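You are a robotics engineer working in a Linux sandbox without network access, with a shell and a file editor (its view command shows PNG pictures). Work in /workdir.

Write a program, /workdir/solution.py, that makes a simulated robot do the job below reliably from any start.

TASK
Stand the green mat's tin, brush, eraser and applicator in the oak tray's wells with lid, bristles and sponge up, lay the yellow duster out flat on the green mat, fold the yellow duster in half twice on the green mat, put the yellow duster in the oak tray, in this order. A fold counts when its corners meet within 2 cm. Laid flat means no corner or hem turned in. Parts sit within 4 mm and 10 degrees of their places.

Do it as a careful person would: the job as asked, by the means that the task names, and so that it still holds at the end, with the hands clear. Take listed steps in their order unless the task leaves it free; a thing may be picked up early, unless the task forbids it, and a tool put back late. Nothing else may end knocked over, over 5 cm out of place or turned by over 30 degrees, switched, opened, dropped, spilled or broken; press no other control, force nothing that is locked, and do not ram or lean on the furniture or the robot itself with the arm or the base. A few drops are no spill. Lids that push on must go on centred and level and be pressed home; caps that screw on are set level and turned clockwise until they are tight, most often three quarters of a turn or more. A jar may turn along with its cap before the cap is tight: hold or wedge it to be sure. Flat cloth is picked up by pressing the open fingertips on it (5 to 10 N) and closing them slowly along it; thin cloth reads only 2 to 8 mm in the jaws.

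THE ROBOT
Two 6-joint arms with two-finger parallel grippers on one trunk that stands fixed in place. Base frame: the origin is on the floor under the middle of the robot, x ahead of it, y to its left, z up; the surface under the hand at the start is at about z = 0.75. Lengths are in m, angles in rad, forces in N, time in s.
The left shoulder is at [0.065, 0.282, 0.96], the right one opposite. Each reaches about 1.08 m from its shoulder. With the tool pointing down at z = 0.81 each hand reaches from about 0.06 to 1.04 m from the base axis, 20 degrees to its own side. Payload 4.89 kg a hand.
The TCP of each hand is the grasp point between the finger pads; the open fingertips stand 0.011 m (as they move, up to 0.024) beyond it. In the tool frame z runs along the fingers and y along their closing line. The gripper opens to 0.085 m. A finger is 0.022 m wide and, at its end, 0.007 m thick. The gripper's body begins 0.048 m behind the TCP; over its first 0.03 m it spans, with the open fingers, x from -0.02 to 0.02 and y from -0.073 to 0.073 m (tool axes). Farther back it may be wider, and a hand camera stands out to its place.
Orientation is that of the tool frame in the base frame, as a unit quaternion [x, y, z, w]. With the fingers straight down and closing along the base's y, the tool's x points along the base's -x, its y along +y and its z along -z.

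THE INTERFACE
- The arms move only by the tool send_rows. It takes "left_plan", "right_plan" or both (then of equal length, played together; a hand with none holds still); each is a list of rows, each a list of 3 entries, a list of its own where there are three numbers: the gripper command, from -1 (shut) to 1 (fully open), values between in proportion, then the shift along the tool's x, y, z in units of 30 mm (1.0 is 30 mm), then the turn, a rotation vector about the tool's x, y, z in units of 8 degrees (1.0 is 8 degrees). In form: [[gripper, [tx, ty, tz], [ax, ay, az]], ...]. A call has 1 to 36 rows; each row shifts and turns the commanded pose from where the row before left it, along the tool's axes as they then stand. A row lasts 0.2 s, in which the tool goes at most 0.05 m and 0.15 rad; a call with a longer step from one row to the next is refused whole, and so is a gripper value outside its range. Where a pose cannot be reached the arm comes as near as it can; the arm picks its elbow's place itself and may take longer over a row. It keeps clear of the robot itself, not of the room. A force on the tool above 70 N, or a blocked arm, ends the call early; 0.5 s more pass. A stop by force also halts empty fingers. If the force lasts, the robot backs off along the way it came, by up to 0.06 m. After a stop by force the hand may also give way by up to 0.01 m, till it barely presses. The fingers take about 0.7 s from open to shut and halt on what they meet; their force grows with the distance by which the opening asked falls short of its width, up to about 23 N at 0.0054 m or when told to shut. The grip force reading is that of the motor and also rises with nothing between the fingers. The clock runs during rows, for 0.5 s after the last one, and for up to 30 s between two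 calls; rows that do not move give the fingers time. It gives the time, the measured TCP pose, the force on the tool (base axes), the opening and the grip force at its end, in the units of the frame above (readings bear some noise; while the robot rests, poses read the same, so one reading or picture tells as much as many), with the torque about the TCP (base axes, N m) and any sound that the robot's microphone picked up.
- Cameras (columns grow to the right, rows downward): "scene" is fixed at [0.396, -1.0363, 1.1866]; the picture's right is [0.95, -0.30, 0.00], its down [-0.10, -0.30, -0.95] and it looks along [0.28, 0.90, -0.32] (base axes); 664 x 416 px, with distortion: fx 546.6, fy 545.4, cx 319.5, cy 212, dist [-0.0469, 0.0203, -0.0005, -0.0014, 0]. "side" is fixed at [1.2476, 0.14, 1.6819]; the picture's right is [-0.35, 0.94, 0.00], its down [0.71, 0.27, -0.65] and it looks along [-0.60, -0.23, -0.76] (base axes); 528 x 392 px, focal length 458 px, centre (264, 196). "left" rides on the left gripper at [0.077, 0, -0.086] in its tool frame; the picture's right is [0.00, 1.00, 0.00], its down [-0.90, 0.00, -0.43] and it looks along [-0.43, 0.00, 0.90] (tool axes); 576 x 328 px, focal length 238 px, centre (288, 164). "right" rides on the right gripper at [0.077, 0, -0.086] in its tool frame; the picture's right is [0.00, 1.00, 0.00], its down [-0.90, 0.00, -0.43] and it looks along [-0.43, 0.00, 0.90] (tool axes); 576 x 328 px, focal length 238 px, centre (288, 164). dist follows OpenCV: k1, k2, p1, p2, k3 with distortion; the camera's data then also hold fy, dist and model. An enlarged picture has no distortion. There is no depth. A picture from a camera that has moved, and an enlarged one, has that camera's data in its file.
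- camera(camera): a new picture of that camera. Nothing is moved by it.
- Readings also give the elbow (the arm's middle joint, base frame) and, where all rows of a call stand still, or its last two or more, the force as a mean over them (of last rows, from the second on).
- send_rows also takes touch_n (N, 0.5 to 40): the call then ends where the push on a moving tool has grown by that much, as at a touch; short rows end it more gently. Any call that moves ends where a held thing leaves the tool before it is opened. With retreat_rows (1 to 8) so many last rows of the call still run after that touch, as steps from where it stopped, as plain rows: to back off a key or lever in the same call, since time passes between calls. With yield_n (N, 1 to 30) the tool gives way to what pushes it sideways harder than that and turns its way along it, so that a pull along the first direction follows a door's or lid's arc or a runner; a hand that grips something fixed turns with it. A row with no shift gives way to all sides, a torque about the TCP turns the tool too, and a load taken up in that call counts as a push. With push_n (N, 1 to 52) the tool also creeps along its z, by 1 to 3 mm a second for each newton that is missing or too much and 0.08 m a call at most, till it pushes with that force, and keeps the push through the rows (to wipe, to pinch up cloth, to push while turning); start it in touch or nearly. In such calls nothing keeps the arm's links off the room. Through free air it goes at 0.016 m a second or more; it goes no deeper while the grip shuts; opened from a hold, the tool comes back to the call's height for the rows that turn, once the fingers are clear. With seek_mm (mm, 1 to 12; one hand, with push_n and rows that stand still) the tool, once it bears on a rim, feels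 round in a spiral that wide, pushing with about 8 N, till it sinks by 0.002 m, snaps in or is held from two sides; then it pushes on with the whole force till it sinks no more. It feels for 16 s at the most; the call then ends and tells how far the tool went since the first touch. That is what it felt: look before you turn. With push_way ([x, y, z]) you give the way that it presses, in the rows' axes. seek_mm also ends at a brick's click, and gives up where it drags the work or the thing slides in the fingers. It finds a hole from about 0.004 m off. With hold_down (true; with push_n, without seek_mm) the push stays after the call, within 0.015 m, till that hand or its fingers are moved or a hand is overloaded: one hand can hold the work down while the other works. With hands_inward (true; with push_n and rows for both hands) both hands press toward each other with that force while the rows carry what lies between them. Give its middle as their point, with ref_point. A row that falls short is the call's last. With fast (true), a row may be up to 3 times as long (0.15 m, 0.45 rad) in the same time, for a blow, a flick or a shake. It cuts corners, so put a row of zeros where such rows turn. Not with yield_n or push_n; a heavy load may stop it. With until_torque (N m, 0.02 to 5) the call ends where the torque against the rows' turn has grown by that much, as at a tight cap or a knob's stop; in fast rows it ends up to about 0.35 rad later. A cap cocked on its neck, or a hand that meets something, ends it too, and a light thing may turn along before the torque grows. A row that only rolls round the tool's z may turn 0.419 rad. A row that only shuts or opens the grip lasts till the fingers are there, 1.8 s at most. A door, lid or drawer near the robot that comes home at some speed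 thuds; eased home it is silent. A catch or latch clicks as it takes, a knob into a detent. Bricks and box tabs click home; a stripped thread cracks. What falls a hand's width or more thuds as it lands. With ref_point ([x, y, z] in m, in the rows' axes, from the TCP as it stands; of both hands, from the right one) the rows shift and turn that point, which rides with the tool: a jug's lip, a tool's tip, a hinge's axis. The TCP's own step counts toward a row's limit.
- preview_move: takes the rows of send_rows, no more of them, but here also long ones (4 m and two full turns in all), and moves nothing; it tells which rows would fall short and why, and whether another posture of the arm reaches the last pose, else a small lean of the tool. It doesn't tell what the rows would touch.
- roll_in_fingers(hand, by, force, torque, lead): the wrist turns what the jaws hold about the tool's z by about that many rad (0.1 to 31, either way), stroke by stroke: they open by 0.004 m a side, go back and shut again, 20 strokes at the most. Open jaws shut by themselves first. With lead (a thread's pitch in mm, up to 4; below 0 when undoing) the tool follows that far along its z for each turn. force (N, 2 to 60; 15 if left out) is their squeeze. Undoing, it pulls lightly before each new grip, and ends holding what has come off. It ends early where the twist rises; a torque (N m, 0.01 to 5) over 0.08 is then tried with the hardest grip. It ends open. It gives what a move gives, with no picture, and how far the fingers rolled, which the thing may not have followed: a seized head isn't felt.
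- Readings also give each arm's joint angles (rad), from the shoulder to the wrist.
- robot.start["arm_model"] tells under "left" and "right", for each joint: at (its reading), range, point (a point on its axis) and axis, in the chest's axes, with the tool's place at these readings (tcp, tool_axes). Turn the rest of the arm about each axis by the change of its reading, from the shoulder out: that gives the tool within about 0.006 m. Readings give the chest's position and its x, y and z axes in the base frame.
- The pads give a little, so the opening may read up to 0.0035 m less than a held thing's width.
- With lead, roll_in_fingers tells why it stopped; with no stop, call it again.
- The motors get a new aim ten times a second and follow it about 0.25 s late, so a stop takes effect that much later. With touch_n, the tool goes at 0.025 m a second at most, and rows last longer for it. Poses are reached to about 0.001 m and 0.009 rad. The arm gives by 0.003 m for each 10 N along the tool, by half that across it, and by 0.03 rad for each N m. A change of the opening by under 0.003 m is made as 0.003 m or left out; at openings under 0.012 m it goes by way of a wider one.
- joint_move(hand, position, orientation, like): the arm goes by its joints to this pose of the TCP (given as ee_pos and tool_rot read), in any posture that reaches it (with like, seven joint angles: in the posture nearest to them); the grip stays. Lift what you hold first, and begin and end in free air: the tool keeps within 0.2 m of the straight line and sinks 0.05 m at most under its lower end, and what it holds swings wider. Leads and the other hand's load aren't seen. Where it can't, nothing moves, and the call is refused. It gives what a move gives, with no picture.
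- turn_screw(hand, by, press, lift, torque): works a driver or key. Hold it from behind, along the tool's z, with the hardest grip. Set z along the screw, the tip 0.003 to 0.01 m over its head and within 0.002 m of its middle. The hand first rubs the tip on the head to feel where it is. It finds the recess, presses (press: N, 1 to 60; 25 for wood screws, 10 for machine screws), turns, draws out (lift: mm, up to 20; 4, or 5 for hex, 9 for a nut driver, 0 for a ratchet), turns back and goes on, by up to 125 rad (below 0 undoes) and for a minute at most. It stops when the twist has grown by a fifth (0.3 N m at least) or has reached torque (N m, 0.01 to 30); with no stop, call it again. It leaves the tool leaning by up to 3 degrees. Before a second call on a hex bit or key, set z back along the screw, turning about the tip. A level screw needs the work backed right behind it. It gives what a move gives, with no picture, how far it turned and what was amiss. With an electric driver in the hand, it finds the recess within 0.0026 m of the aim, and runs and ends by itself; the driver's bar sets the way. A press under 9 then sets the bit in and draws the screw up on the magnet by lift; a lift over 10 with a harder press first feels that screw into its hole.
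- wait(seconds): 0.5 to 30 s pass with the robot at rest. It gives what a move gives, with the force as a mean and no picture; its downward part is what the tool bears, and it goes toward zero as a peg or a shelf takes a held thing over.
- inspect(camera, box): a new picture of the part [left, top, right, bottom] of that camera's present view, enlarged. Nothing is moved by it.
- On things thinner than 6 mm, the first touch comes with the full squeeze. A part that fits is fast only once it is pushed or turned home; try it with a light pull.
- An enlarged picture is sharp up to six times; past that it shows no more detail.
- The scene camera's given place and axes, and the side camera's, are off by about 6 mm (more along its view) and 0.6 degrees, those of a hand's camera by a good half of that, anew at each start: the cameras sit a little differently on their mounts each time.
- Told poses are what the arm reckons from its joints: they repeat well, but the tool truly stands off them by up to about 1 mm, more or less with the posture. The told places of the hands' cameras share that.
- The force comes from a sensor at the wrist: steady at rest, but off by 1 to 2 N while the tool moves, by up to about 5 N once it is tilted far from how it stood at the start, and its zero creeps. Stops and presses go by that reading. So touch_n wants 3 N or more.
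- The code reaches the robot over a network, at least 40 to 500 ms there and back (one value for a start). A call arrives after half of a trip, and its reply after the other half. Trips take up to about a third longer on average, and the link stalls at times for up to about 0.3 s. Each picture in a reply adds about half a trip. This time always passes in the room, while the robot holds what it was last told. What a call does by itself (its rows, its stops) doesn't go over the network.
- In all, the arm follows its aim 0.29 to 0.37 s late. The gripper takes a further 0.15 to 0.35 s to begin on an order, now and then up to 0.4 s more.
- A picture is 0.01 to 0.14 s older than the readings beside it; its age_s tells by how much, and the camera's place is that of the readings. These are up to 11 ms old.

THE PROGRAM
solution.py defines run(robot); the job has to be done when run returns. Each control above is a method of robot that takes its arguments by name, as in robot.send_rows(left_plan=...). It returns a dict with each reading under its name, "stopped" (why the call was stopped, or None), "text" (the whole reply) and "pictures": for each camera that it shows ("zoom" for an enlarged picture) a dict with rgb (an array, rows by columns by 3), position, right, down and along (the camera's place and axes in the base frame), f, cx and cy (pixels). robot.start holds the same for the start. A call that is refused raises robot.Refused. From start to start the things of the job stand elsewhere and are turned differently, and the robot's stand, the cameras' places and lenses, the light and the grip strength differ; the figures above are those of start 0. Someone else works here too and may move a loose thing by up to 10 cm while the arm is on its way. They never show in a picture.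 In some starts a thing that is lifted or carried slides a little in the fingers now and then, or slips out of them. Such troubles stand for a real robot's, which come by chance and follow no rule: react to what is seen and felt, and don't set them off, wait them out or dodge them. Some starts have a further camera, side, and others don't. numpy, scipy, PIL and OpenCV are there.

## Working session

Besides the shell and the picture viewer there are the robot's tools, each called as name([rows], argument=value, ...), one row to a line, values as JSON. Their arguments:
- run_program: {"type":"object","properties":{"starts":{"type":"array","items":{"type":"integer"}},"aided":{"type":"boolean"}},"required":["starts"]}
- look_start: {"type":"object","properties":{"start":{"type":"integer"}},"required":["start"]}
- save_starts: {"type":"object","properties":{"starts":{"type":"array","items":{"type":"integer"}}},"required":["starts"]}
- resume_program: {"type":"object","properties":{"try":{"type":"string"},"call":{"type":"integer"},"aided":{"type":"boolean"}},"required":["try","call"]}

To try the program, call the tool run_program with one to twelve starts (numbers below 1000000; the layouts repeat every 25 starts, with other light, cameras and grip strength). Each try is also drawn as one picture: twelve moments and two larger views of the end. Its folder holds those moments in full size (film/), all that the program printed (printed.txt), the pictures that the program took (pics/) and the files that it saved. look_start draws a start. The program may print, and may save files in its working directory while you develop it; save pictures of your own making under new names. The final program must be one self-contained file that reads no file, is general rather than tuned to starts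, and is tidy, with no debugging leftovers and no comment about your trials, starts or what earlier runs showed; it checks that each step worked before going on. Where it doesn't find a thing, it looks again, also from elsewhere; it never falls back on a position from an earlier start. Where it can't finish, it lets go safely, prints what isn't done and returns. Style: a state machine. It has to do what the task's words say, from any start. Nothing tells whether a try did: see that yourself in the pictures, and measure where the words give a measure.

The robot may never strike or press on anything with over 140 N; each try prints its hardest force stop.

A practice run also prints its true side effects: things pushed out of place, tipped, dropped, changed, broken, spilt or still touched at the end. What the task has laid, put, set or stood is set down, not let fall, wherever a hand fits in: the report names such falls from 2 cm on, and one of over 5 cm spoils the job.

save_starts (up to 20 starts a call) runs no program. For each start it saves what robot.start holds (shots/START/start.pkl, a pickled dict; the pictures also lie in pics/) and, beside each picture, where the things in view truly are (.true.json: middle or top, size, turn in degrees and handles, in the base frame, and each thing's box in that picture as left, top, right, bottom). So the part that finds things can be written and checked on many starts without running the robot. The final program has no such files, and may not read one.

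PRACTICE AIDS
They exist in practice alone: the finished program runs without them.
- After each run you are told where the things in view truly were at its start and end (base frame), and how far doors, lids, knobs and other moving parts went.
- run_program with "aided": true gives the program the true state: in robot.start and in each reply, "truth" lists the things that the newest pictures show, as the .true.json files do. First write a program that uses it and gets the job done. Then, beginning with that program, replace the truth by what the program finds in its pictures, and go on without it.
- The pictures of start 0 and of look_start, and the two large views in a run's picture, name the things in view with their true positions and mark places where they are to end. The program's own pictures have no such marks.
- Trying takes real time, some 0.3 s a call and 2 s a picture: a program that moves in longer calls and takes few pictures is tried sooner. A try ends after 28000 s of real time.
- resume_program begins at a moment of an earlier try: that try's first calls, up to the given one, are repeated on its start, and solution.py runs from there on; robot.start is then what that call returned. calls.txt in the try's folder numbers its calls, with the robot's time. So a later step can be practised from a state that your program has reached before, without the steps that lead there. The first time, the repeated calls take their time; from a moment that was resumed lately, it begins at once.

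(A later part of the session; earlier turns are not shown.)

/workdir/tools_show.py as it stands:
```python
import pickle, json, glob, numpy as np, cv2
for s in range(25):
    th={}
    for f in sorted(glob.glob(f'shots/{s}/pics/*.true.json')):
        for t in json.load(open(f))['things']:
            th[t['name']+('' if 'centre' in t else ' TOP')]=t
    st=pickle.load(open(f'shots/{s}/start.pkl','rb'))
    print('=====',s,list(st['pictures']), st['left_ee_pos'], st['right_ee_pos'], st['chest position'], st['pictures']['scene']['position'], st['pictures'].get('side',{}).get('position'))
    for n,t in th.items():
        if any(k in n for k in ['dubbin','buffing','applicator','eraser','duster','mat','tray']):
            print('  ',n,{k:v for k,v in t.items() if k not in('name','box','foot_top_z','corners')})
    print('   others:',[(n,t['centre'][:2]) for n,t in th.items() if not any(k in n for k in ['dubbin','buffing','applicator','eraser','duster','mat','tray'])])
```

View /tmp/m_side.png

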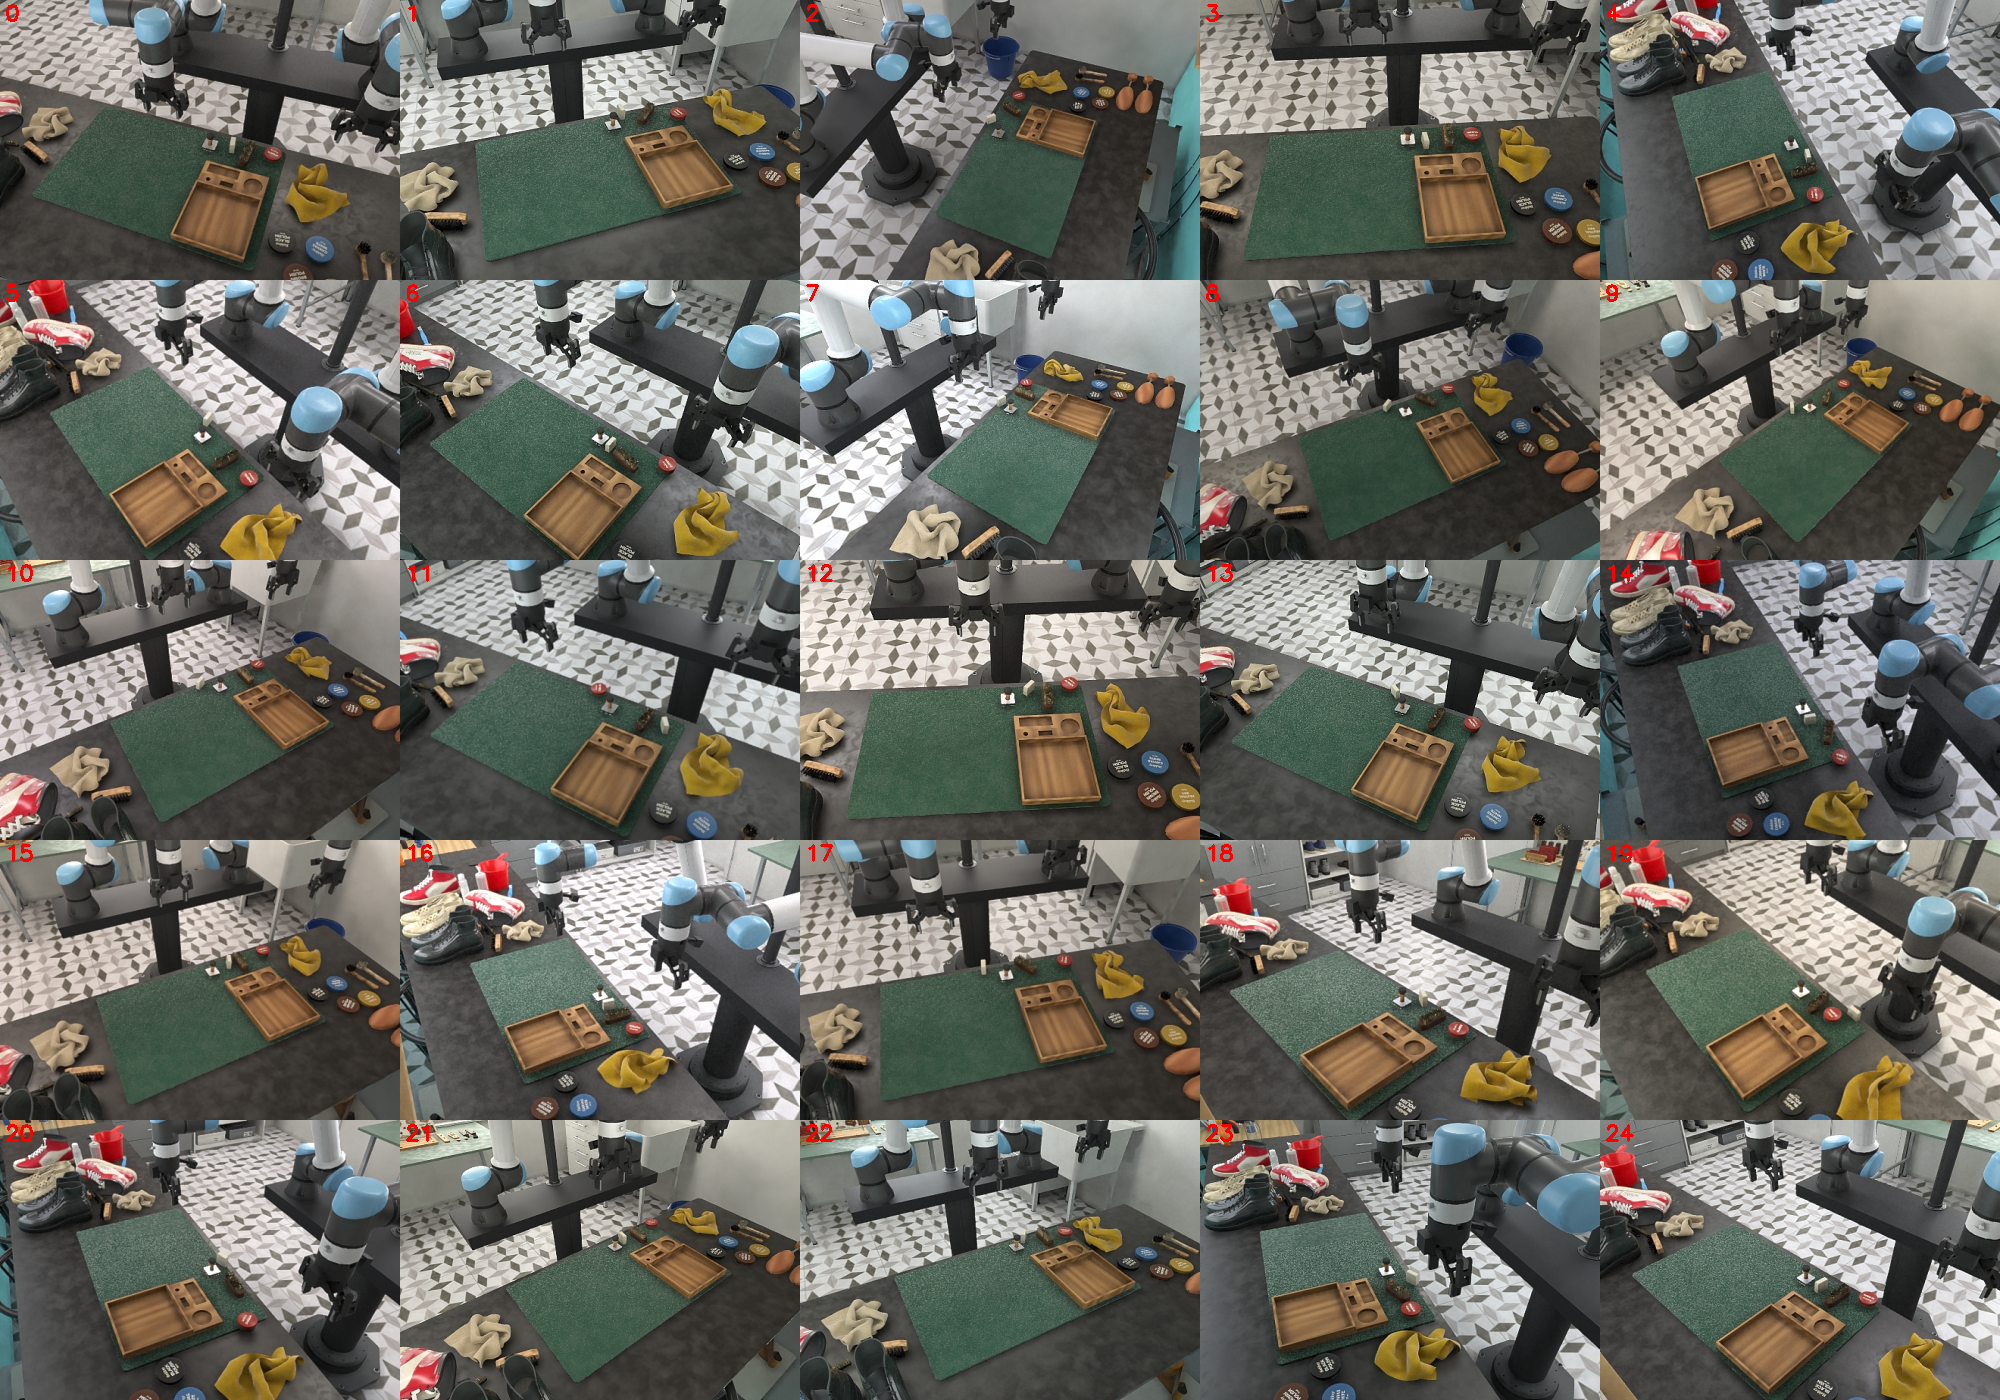

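View /tmp/m_left.png

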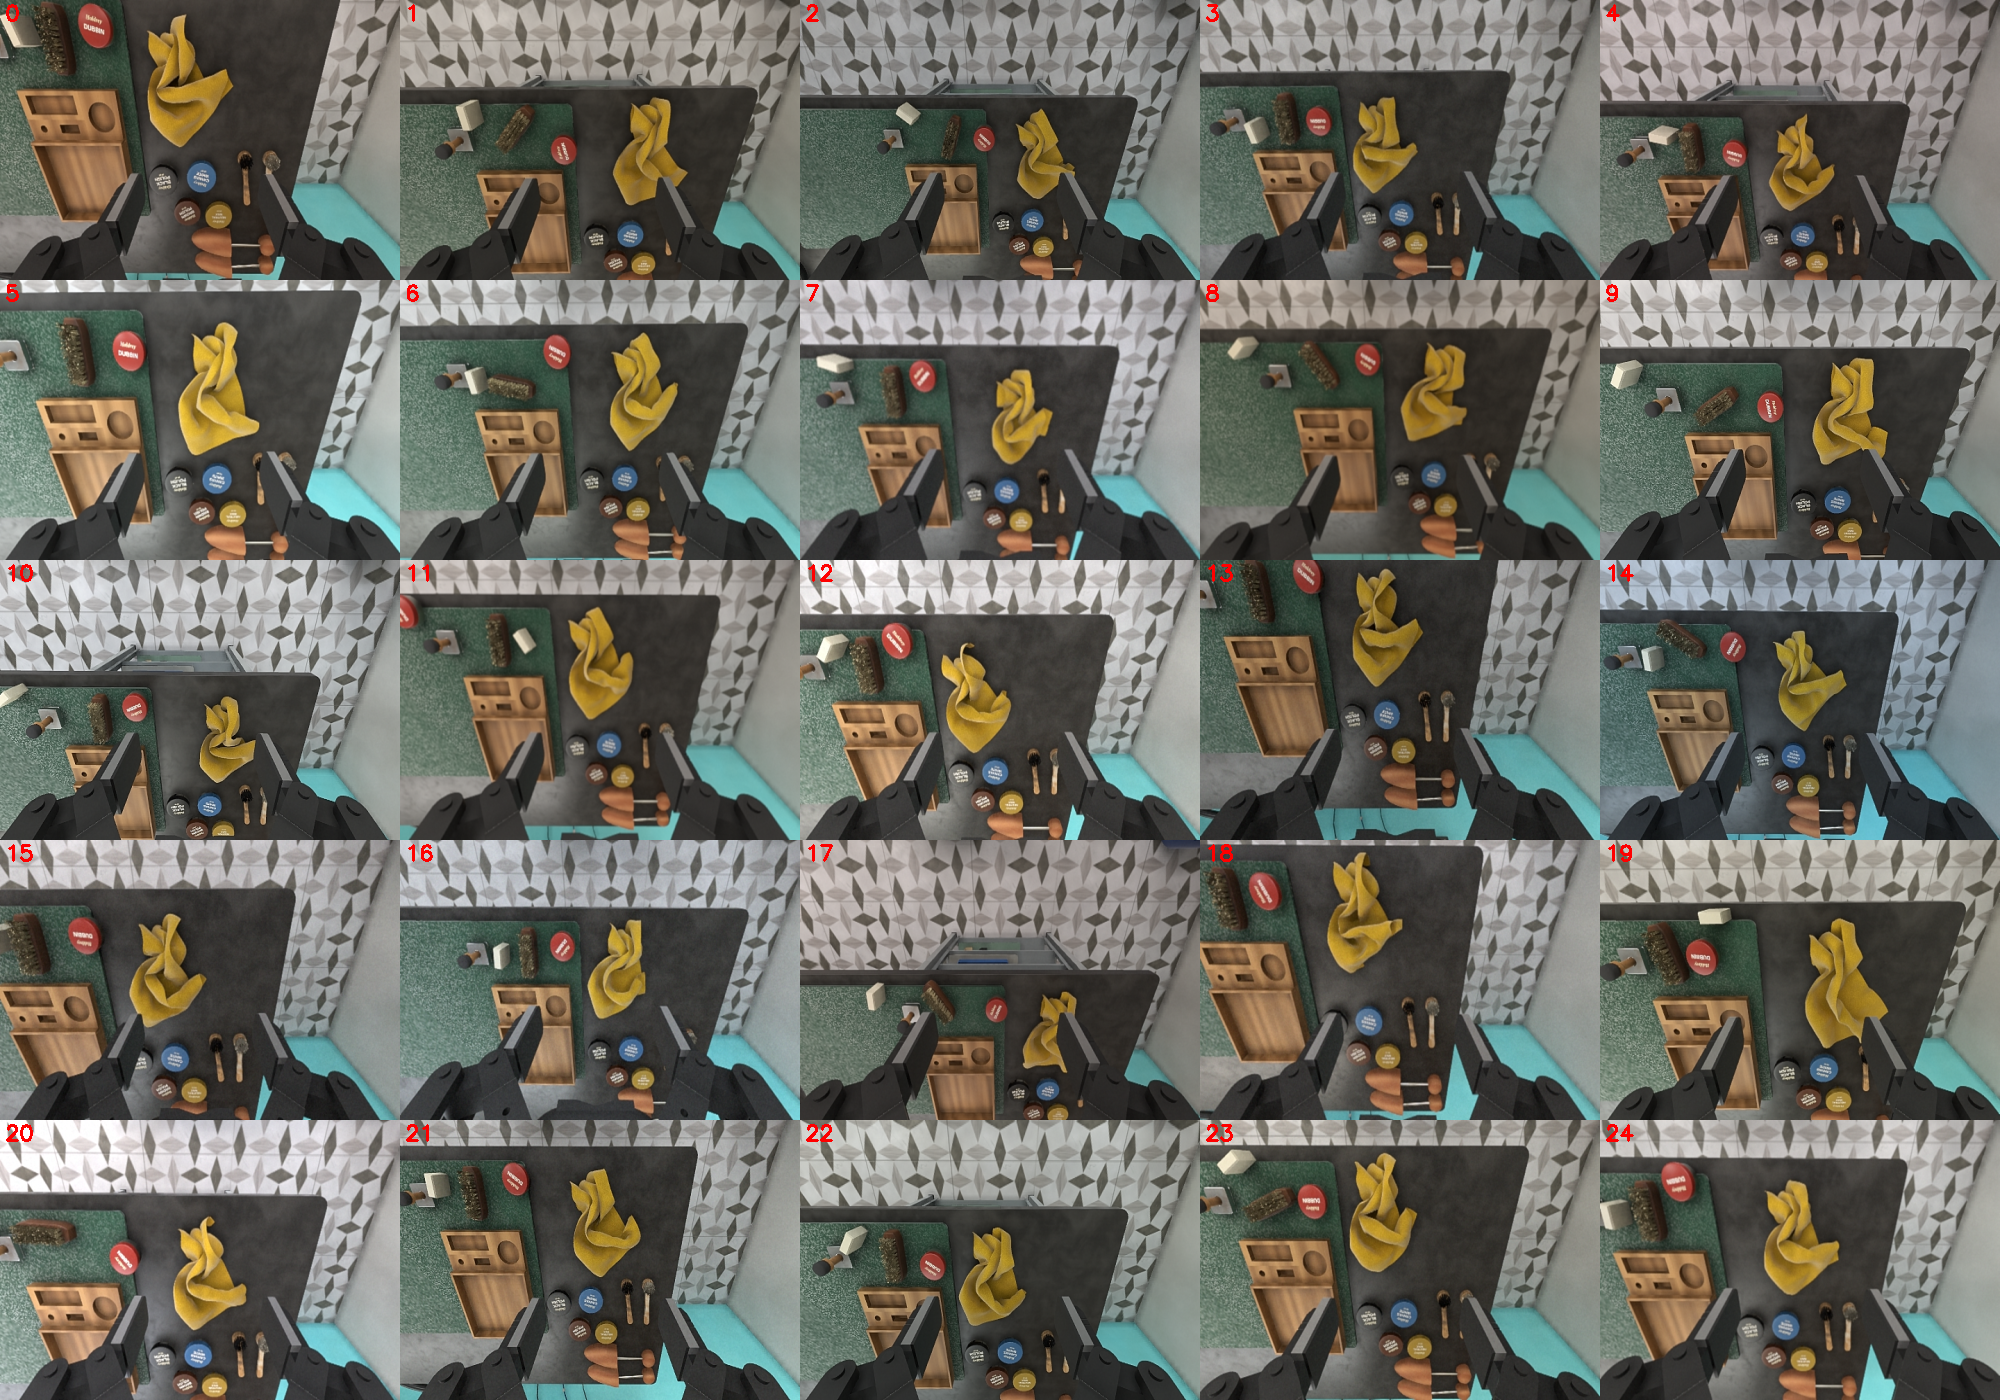

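```bash
cd /workdir; python3 tools_show.py | tail -n +151 | grep -v -e TOP -e holder -e valet -e others -e sponge | cut -c1-200 | sed 's/, .size.: \[[^]]*\]//' 
```

```text
===== 13 ['scene', 'right', 'left', 'side'] [0.6314, 0.346, 1.102] [0.5295, -0.1837, 1.1049] [-0.0001, 0.0, 0.96] [ 1.1421 -0.8269  1.3264] [1.2248 0.2355 1.6684]
   red dubbin tin {'centre': [0.513, 0.155, 0.773], 'yaw': 53.0, 'tilt': 0}
   goat-hair buffing brush {'centre': [0.54, 0.037, 0.779], 'yaw': -4.0, 'tilt': 0}
   suede eraser {'centre': [0.485, -0.148, 0.781], 'yaw': -125.0, 'tilt': 0}
   yellow duster {'centre': [0.602, 0.3, 0.768], 'top_z': 0.812, 'own_corners': [[0.517, 0.341, 0.756], [0.508, 0.257, 0.759], [0.698, 0.309, 0.751], [0.612, 0.407, 0.751]], 'lies_open': 0.27}
   green mat {'centre': [0.7, -0.19, 0.754], 'yaw': -90.0, 'tilt': 0}
===== 14 ['scene', 'right', 'left', 'side'] [0.5672, 0.3298, 1.0939] [0.5421, -0.1439, 1.0339] [-0.0001, 0.0001, 0.96] [1.0997 0.8253 1.0979] [0.9877 0.8209 1.9153]
   red dubbin tin {'centre': [0.569, 0.167, 0.772], 'yaw': -39.0, 'tilt': 19}
   goat-hair buffing brush {'centre': [0.556, 0.05, 0.779], 'yaw': -123.0, 'tilt': 0}
   suede eraser {'centre': [0.592, -0.027, 0.781], 'yaw': -10.0, 'tilt': 0}
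   yellow duster {'centre': [0.64, 0.336, 0.767], 'top_z': 0.811, 'own_corners': [[0.547, 0.338, 0.751], [0.563, 0.262, 0.76], [0.737, 0.366, 0.751], [0.657, 0.458, 0.751]], 'lies_open': 0.28}
   green mat {'centre': [0.75, -0.19, 0.754], 'yaw': -90.0, 'tilt': 0}
===== 15 ['scene', 'right', 'left', 'side'] [0.6798, 0.4272, 1.0095] [0.5449, -0.1323, 1.0483] [0.0001, 0.0001, 0.96] [ 0.482  -0.9285  1.3101] [ 1.4011 -0.4345  1.5855]
   red dubbin tin {'centre': [0.673, 0.205, 0.773], 'yaw': -96.0, 'tilt': 0}
   goat-hair buffing brush {'centre': [0.69, 0.087, 0.779], 'yaw': -4.0, 'tilt': 0}
   suede eraser {'centre': [0.677, 0.039, 0.781], 'yaw': 157.0, 'tilt': 0}
   yellow duster {'centre': [0.747, 0.348, 0.768], 'top_z': 0.811, 'own_corners': [[0.655, 0.389, 0.751], [0.658, 0.305, 0.762], [0.839, 0.332, 0.751], [0.763, 0.443, 0.751]], 'lies_open': 0.27}
   green mat {'centre': [0.85, -0.14, 0.754], 'yaw': -90.0, 'tilt': 0}
===== 16 ['scene', 'right', 'left', 'side'] [0.5371, 0.1603, 1.0723] [0.6922, -0.2901, 1.0348] [-0.0001, 0.0001, 0.9601] [ 0.3118 -1.3747  1.3654] [1.093  0.8448 1.7941]
   red dubbin tin {'centre': [0.573, 0.072, 0.773], 'yaw': -45.0, 'tilt': 0}
   goat-hair buffing brush {'centre': [0.59, -0.013, 0.779], 'yaw': -4.0, 'tilt': 0}
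   suede eraser {'centre': [0.592, -0.077, 0.781], 'yaw': -10.0, 'tilt': 0}
   yellow duster {'centre': [0.632, 0.21, 0.766], 'top_z': 0.811, 'own_corners': [[0.528, 0.258, 0.754], [0.532, 0.184, 0.759], [0.721, 0.2, 0.751], [0.638, 0.281, 0.753]], 'lies_open': 0.29}
   green mat {'centre': [0.75, -0.24, 0.754], 'yaw': -90.0, 'tilt': 0}
===== 17 ['scene', 'right', 'left', 'side'] [0.5041, 0.2449, 1.0615] [0.6647, -0.2053, 1.0298] [0.0, 0.0001, 0.96] [-0.014   0.635   1.2571] [ 1.4224 -0.1913  1.6551]
   red dubbin tin {'centre': [0.674, 0.238, 0.773], 'yaw': 155.0, 'tilt': 0}
   goat-hair buffing brush {'centre': [0.66, 0.089, 0.779], 'yaw': -147.0, 'tilt': 0}
   suede eraser {'centre': [0.641, -0.065, 0.781], 'yaw': 170.0, 'tilt': 0}
   yellow duster {'centre': [0.755, 0.397, 0.766], 'top_z': 0.8, 'own_corners': [[0.671, 0.43, 0.751], [0.65, 0.361, 0.759], [0.86, 0.364, 0.751], [0.814, 0.496, 0.758]], 'lies_open': 0.33}
   green mat {'centre': [0.85, -0.09, 0.754], 'yaw': -90.0, 'tilt': 0}
===== 18 ['scene', 'right', 'left', 'side'] [0.691, 0.3967, 1.0595] [0.6921, -0.1869, 1.0023] [0.0001, 0.0001, 0.96] [ 1.4124 -1.0966  1.4726] [1.2611 0.5861 1.4803]
   red dubbin tin {'centre': [0.626, 0.123, 0.773], 'yaw': -157.0, 'tilt': 0}
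   goat-hair buffing brush {'centre': [0.64, 0.037, 0.779], 'yaw': -4.0, 'tilt': 0}
   suede eraser {'centre': [0.59, -0.051, 0.781], 'yaw': 61.0, 'tilt': 0}
   yellow duster {'centre': [0.667, 0.306, 0.77], 'top_z': 0.813, 'own_corners': [[0.584, 0.334, 0.755], [0.58, 0.26, 0.76], [0.769, 0.305, 0.751], [0.673, 0.401, 0.758]], 'lies_open': 0.24}
   green mat {'centre': [0.8, -0.19, 0.754], 'yaw': -90.0, 'tilt': 0}
===== 19 ['scene', 'right', 'left', 'side'] [0.6523, 0.2981, 1.0043] [0.5386, -0.1542, 1.089] [-0.0001, 0.0001, 0.9599] [ 1.4048 -0.708   1.2775] [1.1649 0.5589 1.6563]
   red dubbin tin {'centre': [0.683, 0.107, 0.773], 'yaw': -95.0, 'tilt': 0}
   goat-hair buffing brush {'centre': [0.681, 0.037, 0.779], 'yaw': 11.0, 'tilt': 0}
   suede eraser {'centre': [0.621, 0.142, 0.772], 'yaw': 91.0, 'tilt': 0}
   yellow duster {'centre': [0.752, 0.378, 0.764], 'top_z': 0.802, 'own_corners': [[0.653, 0.383, 0.751], [0.654, 0.315, 0.758], [0.837, 0.398, 0.751], [0.808, 0.509, 0.751]], 'lies_open': 0.37}
===== 20 ['scene', 'right', 'left', 'side'] [0.5883, 0.2668, 1.0008] [0.711, -0.3213, 0.9974] [0.0, -0.0002, 0.9599] [ 1.3494 -0.8038  1.2968] [1.0315 0.6008 1.5663]
   red dubbin tin {'centre': [0.654, 0.109, 0.773], 'yaw': -142.0, 'tilt': 0}
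   goat-hair buffing brush {'centre': [0.611, -0.043, 0.779], 'yaw': -93.0, 'tilt': 0}
   suede eraser {'centre': [0.589, -0.167, 0.781], 'yaw': -71.0, 'tilt': 0}
   yellow duster {'centre': [0.697, 0.272, 0.767], 'top_z': 0.807, 'own_corners': [[0.594, 0.292, 0.767], [0.609, 0.218, 0.76], [0.791, 0.275, 0.751], [0.755, 0.376, 0.759]], 'lies_open': 0.28}
   green mat {'centre': [0.8, -0.24, 0.754], 'yaw': -90.0, 'tilt': 0}
===== 21 ['scene', 'right', 'left', 'side'] [0.5648, 0.3406, 1.1018] [0.5786, -0.1574, 1.0985] [0.0, 0.0002, 0.96] [0.0637 0.7818 1.1629] [ 1.1936 -0.6729  1.4855]
   red dubbin tin {'centre': [0.512, 0.145, 0.773], 'yaw': -125.0, 'tilt': 0}
   goat-hair buffing brush {'centre': [0.54, 0.037, 0.779], 'yaw': -4.0, 'tilt': 0}
   suede eraser {'centre': [0.522, -0.037, 0.781], 'yaw': -10.0, 'tilt': 0}
   yellow duster {'centre': [0.602, 0.334, 0.767], 'top_z': 0.799, 'own_corners': [[0.51, 0.343, 0.751], [0.517, 0.264, 0.76], [0.683, 0.359, 0.751], [0.583, 0.421, 0.761]], 'lies_open': 0.31}
   green mat {'centre': [0.7, -0.19, 0.754], 'yaw': -90.0, 'tilt': 0}
===== 22 ['scene', 'right', 'left', 'side'] [0.6098, 0.3275, 1.034] [0.6561, -0.1416, 1.0276] [-0.0001, -0.0, 0.9599] [ 0.2793 -0.8639  1.2356] [ 1.4536 -0.5226  1.4576]
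   red dubbin tin {'centre': [0.705, 0.175, 0.773], 'yaw': -124.0, 'tilt': 0}
   goat-hair buffing brush {'centre': [0.69, 0.087, 0.779], 'yaw': -4.0, 'tilt': 0}
   suede eraser {'centre': [0.654, 0.012, 0.781], 'yaw': 140.0, 'tilt': 0}
   yellow duster {'centre': [0.745, 0.307, 0.765], 'top_z': 0.797, 'own_corners': [[0.667, 0.325, 0.751], [0.644, 0.265, 0.76], [0.841, 0.289, 0.751], [0.785, 0.4, 0.751]], 'lies_open': 0.32}
   green mat {'centre': [0.85, -0.14, 0.754], 'yaw': -90.0, 'tilt': 0}
===== 23 ['scene', 'right', 'left', 'side'] [0.6054, 0.1971, 1.0598] [0.529, -0.3152, 1.0361] [0.0001, 0.0002, 0.9599] [0.1044 0.6624 1.1373] [0.8718 0.6429 1.4994]
   red dubbin tin {'centre': [0.592, 0.015, 0.773], 'yaw': -90.0, 'tilt': 0}
   goat-hair buffing brush {'centre': [0.598, -0.08, 0.779], 'yaw': -70.0, 'tilt': 0}
   suede eraser {'centre': [0.531, -0.118, 0.781], 'yaw': -61.0, 'tilt': 0}
   yellow duster {'centre': [0.622, 0.151, 0.767], 'top_z': 0.808, 'own_corners': [[0.537, 0.183, 0.751], [0.53, 0.105, 0.759], [0.717, 0.154, 0.751], [0.619, 0.238, 0.751]], 'lies_open': 0.26}
   green mat {'centre': [0.75, -0.29, 0.754], 'yaw': -90.0, 'tilt': 0}
===== 24 ['scene', 'right', 'left', 'side'] [0.5835, 0.3498, 1.0397] [0.5986, -0.2597, 1.0765] [0.0, -0.0001, 0.9599] [-0.0279  1.0801  1.3298] [1.2156 0.4761 1.5723]
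   red dubbin tin {'centre': [0.541, 0.115, 0.773], 'yaw': -81.0, 'tilt': 0}
   goat-hair buffing brush {'centre': [0.59, 0.037, 0.779], 'yaw': -4.0, 'tilt': 0}
   suede eraser {'centre': [0.592, -0.027, 0.781], 'yaw': -10.0, 'tilt': 0}
   yellow duster {'centre': [0.64, 0.335, 0.767], 'top_z': 0.806, 'own_corners': [[0.559, 0.347, 0.751], [0.556, 0.275, 0.76], [0.718, 0.346, 0.755], [0.688, 0.443, 0.751]], 'lies_open': 0.28}
   green mat {'centre': [0.75, -0.19, 0.754], 'yaw': -90.0, 'tilt': 0}
```

```bash
cd /workdir; mkdir -p dev; cat > dev/base.py <<'E'
import math, time
import numpy as np, cv2
from scipy.spatial.transform import Rotation as Rot

def down(yaw=0.0, tilt=0.0, tilt_dir=0.0):
    R0=np.diag([-1.0,1.0,-1.0])
    R=Rot.from_euler('z',yaw).as_matrix()@R0
    ax=np.array([math.sin(tilt_dir),-math.cos(tilt_dir),0.0])
    return Rot.from_rotvec(ax*tilt).as_matrix()@R

class Bot:
    def __init__(s,robot):
        s.r=robot; s.last=robot.start
        s.grip={h:min(1,s.last[h+'_finger_gap']/0.0425-1) for h in('left','right')}
    def pose(s,h):
        return np.array(s.last[h+'_ee_pos']),Rot.from_quat(s.last[h+'_tool_rot']).as_matrix()
    def rows(s,h,ways,grips=None):
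        p,R=s.pose(h); out=[]
        for i,(q,Q) in enumerate(ways):
            g=s.grip[h] if grips is None else grips[i]
            out.append([float(g),[float(v) for v in R.T@(q-p)/0.03],[float(v) for v in Rot.from_matrix(R.T@Q).as_rotvec()/math.radians(8)]])
            p,R=q,Q
        return out
    def line(s,p,R,q,Q,n):
        rv=Rot.from_matrix(R.T@Q).as_rotvec()
        return [(p+(q-p)*k/n,R@Rot.from_rotvec(rv*k/n).as_matrix()) for k in range(1,n+1)]
    def count(s,p,R,q,Q,step):
        return max(1,math.ceil(np.linalg.norm(q-p)/step),math.ceil(Rot.from_matrix(R.T@Q).magnitude()/0.14))
    def send(s,**kw):
        t=time.time()
        s.last=s.r.send_rows(**kw)
        if s.last['stopped']: print('  stopped:',s.last['stopped'])
        return s.last
    def move(s,step=0.045,grip=None,kw={},**goals):
        n=1; G={}
        for h,(q,Q) in goals.items():
            p,R=s.pose(h); q=p if q is None else np.array(q,float); Q=R if Q is None else Q
            G[h]=(p,R,q,Q); n=max(n,s.count(p,R,q,Q,step))
            if grip is not None: s.grip[h]=grip/0.0425-1
        W={h:s.line(*G[h],n) for h in G}
        for i in range(0,n,36):
            s.send(**{h+'_plan':s.rows(h,W[h][i:i+36]) for h in W},**kw)
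        return s.last
    def path(s,kw={},**W):
        n=len(next(iter(W.values())))
        for i in range(0,n,36):
            s.send(**{h+'_plan':s.rows(h,W[h][i:i+36]) for h in W},**kw)
        return s.last
    def fingers(s,gaps,hands,kw={}):
        plan=[[float(np.clip(g/0.0425-1,-1,1)),[0,0,0],[0,0,0]] for g in gaps]
        for h in hands: s.grip[h]=plan[-1][0]
        return s.send(**{h+'_plan':plan for h in hands},**kw)
    def thing(s,name,rep=None):
        for t in (rep or s.last).get('truth',[]):
            if name in t['name'] and 'centre' in t: return t
    def rep(s,h,tag=''):
        L=s.last
        print(tag,'t=%.1f'%L['time'],h,L[h+'_ee_pos'],'F',L[h+'_wrist_force'],'gap',L[h+'_finger_gap'],'gf',L[h+'_finger_force'])
E
cat > solution.py <<'E'
import sys, os, time
print(os.getcwd(), os.listdir('.'))
sys.path.insert(0,'/workdir/dev')
from base import *
def run(robot):
    b=Bot(robot)
    print(type(robot.start['truth']), str(robot.start['truth'])[:600])
    t=time.time()
    r=b.move(left=([0.60,0.06,0.93],down(0,math.radians(-10))), right=([0.6,-0.4,1.0],down()))
    print(time.time()-t, r['text'], list(r), list(r['pictures']))
    t=time.time()
    r=robot.camera(camera='left'); print(time.time()-t, r['text'][:300], list(r), list(r['pictures']))
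    t=time.time()
    r=robot.inspect(camera='left',box=[144,0,432,164]); print(time.time()-t, r['text'][:600], list(r), {k:(v.shape if hasattr(v,'shape') else v) for k,v in r['pictures']['zoom'].items()})
    r=robot.inspect(camera='left',box=[0,0,576,328]); print({k:(v.shape if hasattr(v,'shape') else v) for k,v in r['pictures']['zoom'].items()})
    r=robot.inspect(camera='left',box=[200,50,300,150]); print({k:(v.shape if hasattr(v,'shape') else v) for k,v in r['pictures']['zoom'].items()})
    r=b.move(left=([0.70,0.025,0.90],down(0,math.radians(-20))))
    r=robot.inspect(camera='left',box=[120,0,456,240])
    r=b.move(left=([0.62,0.27,0.93],down(0,math.radians(-20))))
    r=robot.inspect(camera='left',box=[120,0,456,328])
    r=robot.preview_move(left_plan=[[1,[-20,0,0],[0,0,0]]]); print(r['text'], list(r))
    t=time.time()
    r=robot.wait(seconds=5); print(time.time()-t, r['text'][:100])
    r=robot.inspect(camera='scene',box=[190,170,330,290])
E
```

```text
(no output)
```

run_program(starts=[0], aided=true)

```text
start 0: the program ran to its end; ended at 15 s after 12 calls; force stops 0; side effects: none; picture: runs/003_start0/film.png
truly, at the start (base frame, m): red dubbin tin middle [0.521, 0.118, 0.773], turned 77.0 degrees; goat-hair buffing brush middle [0.54, 0.037, 0.779], turned -4.0 degrees; sponge-tipped applicator middle [0.542, -0.092, 0.794], turned -90.0 degrees; suede eraser middle [0.527, -0.018, 0.781], turned 10.0 degrees; yellow duster middle [0.605, 0.263, 0.768], its own corners [[0.503, 0.282, 0.759], [0.525, 0.203, 0.759], [0.692, 0.275, 0.751], [0.612, 0.379, 0.751]], 28% lying open; green mat top [0.7, -0.31, 0.759], turned 180.0 degrees; oak tray top [0.808, 0.025, 0.765], turned 180.0 degrees; green mat middle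 [0.7, -0.19, 0.754], turned -90.0 degrees; steel applicator holder middle [0.542, -0.092, 0.766], turned -90.0 degrees; canvas white lid middle [0.8, 0.31, 0.764], turned -105.0 degrees; canvas white tin middle [0.8, 0.31, 0.758], turned -105.0 degrees; oak valet tray middle [0.762, 0.025, 0.774], turned -90.0 degrees; black polish lid middle [0.81, 0.21, 0.764], turned -80.0 degrees; black polish dauber middle [0.812, 0.43, 0.764], turned 10.0 degrees; black polish tin middle [0.81, 0.21, 0.758], turned -80.0 degrees; white-bristled dauber middle [0.813, 0.49, 0.764], turned 5.0 degrees
truly, at the end (base frame, m): red dubbin tin middle [0.521, 0.118, 0.773], turned 77.0 degrees; goat-hair buffing brush middle [0.54, 0.037, 0.779], turned -4.0 degrees; sponge-tipped applicator middle [0.542, -0.092, 0.794], turned -90.0 degrees; suede eraser middle [0.527, -0.018, 0.781], turned 10.0 degrees; yellow duster middle [0.605, 0.263, 0.768], its own corners [[0.503, 0.282, 0.759], [0.525, 0.203, 0.759], [0.692, 0.275, 0.751], [0.612, 0.379, 0.751]], 28% lying open; green mat top [0.7, -0.31, 0.759], turned 180.0 degrees; oak tray top [0.808, 0.025, 0.765], turned 180.0 degrees; canvas white lid middle [0.8, 0.31, 0.764], turned -105.0 degrees; canvas white tin middle [0.8, 0.31, 0.758], turned -105.0 degrees; black polish lid middle [0.81, 0.21, 0.764], turned -80.0 degrees; black polish tin middle [0.81, 0.21, 0.758], turned -80.0 degrees; black polish dauber middle [0.812, 0.43, 0.764], turned 10.0 degrees; oak valet tray middle [0.762, 0.025, 0.774], turned -90.0 degrees; brown polish lid middle [0.9, 0.27, 0.764], turned -60.0 degrees; white-bristled dauber middle [0.813, 0.49, 0.764], turned 5.0 degrees; brown polish tin middle [0.9, 0.27, 0.758], turned -60.0 degrees
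name': 'suede eraser', 'centre': [0.527, -0.018, 0.781], 'size': [0.04, 0.016, 0.045], 'yaw': 10.0, 'tilt': 0, 'foot_top_z': [0.759, 0.804]}, {
2.4364967346191406 time: 3.0
left_ee_pos: [0.6001, 0.0608, 0.9308]
left_tool_rot: [-0.002, 0.996, -0.002, -0.086]
left_wrist_force: [0.0, 0.1, -0.6]
left_torque: [-0.02, 0.03, 0.01]
left_finger_gap: 0.0852
left_finger_force: 0.2
left_joint angles: [0.354, 0.51, 0.0, 1.443, 1.792, 1.506, 0.354]
left_elbow: [0.2521, 0.3411, 1.3309]
right_ee_pos: [0.6003, -0.3996, 0.9996]
right_tool_rot: [0.0, 1.0, 0.0, 0.0]
right_wrist_force: [-0.2, -0.3, -0.2]
right_torque: [0.03, -0.01, 0.0]
right_finger_gap: 0.0852
right_finger_force: 0.0
right_joint angles: [-0.213, 0.134, 0.0, 1.799, 1.934, 1.571, -0.213]
right_elbow: [0.1171, -0.4251, 1.3812]
left joints allow a turn about the tool's z of: [3.316, -2.618]
right joints allow a turn about the tool's z of: [3.142, -2.793]
chest position: [0.0001, 0.0, 0.9599]
chest axes: [[1.0, 0.0, 0.0], [0.0, 1.0, 0.0], [0.0, 0.0, 1.0]] ['stopped', 'text', 'time', 'left_ee_pos', 'left_tool_rot', 'left_wrist_force', 'left_torque', 'left_finger_gap', 'left_finger_force', 'left_joint angles', 'left_elbow', 'right_ee_pos', 'right_tool_rot', 'right_wrist_force', 'right_torque', 'right_finger_gap', 'right_finger_force', 'right_joint angles', 'right_elbow', "left joints allow a turn about the tool's z of", "right joints allow a turn about the tool's z of", 'chest position', 'chest axes', 'truth', 'pictures'] []
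0.788184404373169 taken ['stopped', 'text', 'taken', 'truth', 'pictures'] ['left']
0.6072523593902588 2.00 times; it has an f, cx and cy of its own ['stopped', 'text', '2.00 times; it has an f, cx and cy of its own', 'truth', 'pictures'] {'position': (3,), 'right': (3,), 'down': (3,), 'along': (3,), 'f': 476.9, 'cx': 288.0, 'cy': 328.0, 'age_s': 0.045, 'rgb': (328, 576, 3)}
{'position': (3,), 'right': (3,), 'down': (3,), 'along': (3,), 'f': 238.4, 'cx': 288.0, 'cy': 164.0, 'age_s': 0.041, 'rgb': (328, 576, 3)}
{'position': (3,), 'right': (3,), 'down': (3,), 'along': (3,), 'f': 782.1, 'cx': 412.6, 'cy': 373.9, 'age_s': 0.047, 'rgb': (328, 576, 3)}
left hand would fall short: row 1 (row 1: joint 3 at its end (1 is at the shoulder); short by 0.33 m and 0.0 rad; no clear posture reaches the last pose from here) ['stopped', 'text', 'left hand would fall short', 'truth', 'pictures']
3.8544421195983887 time: 14.4
left_ee_pos: [0.6206, 0.269, 0.9294]
left_tool_rot: [0.001, 0.985, -0.001, -0.175]
left_w
```

```bash
cd /workdir; ls -R runs/003_start0; head -c 600 runs/003_start0/printed.txt; cat runs/003_start0/calls.txt | cut -c1-200
```

```text
runs/003_start0:
calls.txt
film
film.png
pics
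printed.txt
solution.py

runs/003_start0/film:
00_0s.png
01_0s.png
02_6s.png
03_6s.png
04_6s.png
05_6s.png
06_14s.png
07_14s.png
08_14s.png
09_14s.png
10_15s.png
11_15s.png

runs/003_start0/pics:
000_left.json
000_left.png
000_right.json
000_right.png
000_scene.json
000_scene.png
000_side.json
000_side.png
002_left.json
002_left.png
003_zoom.json
003_zoom.png
004_zoom.json
004_zoom.png
005_zoom.json
005_zoom.png
008_zoom.json
008_zoom.png
010_zoom.json
010_zoom.png
014_zoom.json
014_zoom.png
/workdir/runs/003_start0 ['.link', 'solution.py', 'printed.txt', 'pics']
<class 'list'> [{'name': 'red dubbin tin', 'centre': [0.521, 0.118, 0.773], 'size': [0.056, 0.056, 0.029], 'yaw': 77.0, 'tilt': 0, 'foot_top_z': [0.759, 0.788]}, {'name': 'goat-hair buffing brush', 'centre': [0.54, 0.037, 0.779], 'size': [0.1, 0.033, 0.041], 'yaw': -4.0, 'tilt': 0, 'foot_top_z': [0.759, 0.8]}, {'name': 'sponge-tipped applicator', 'centre': [0.542, -0.092, 0.794], 'size': [0.025, 0.025, 0.063], 'yaw': -90.0, 'tilt': 0, 'foot_top_z': [0.763, 0.826]}, {'name': 'suede eraser', 'centre': [0.527, -0.018, 0.781]1 3.0 s send_rows
2 3.1 s camera
3 3.2 s inspect
4 3.3 s inspect
5 3.5 s inspect
6 5.7 s send_rows
7 5.8 s inspect
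8 8.6 s send_rows
9 8.7 s inspect
10 8.8 s preview_move
11 14.4 s wait
12 14.5 s inspect
```

View /workdir/runs/003_start0/film.png

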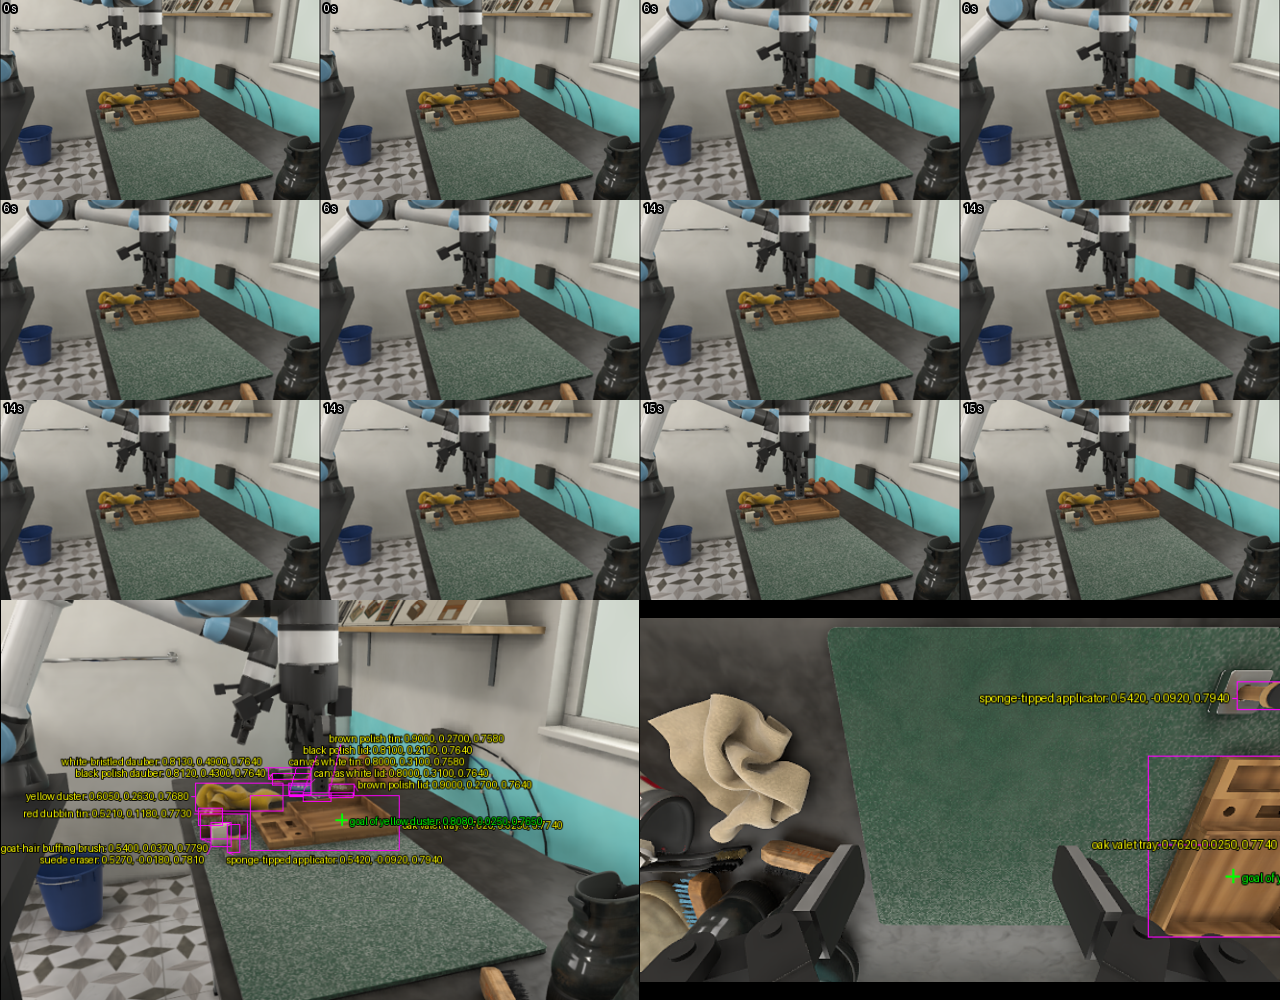

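```bash
cd /workdir; cat > dev/mont.py <<'E'
import sys, cv2, numpy as np, os
def mont(files,out,cols=3,w=None):
    ims=[]
    for f in files:
        im=cv2.imread(f) if isinstance(f,str) else f
        if w: im=cv2.resize(im,(w,int(im.shape[0]*w/im.shape[1])),interpolation=cv2.INTER_AREA if w<im.shape[1] else cv2.INTER_CUBIC)
        if isinstance(f,str): cv2.putText(im,os.path.basename(f)[:-4],(3,14),0,0.5,(255,0,255),1)
        ims.append(im)
    H=max(i.shape[0] for i in ims); W=max(i.shape[1] for i in ims)
    rows=(len(ims)+cols-1)//cols
    M=np.zeros((rows*H,cols*W,3),np.uint8)
    for k,i in enumerate(ims): M[k//cols*H:k//cols*H+i.shape[0],k%cols*W:k%cols*W+i.shape[1]]=i
    cv2.imwrite(out,M)
if __name__=='__main__':
    mont(sys.argv[3:],'/tmp/m.png',int(sys.argv[1]),int(sys.argv[2]) or None)
E
P=runs/003_start0/pics; python3 dev/mont.py 2 800 $P/002_left.png $P/003_zoom.png $P/005_zoom.png $P/008_zoom.png $P/010_zoom.png $P/014_zoom.png
```

```text
(no output)
```

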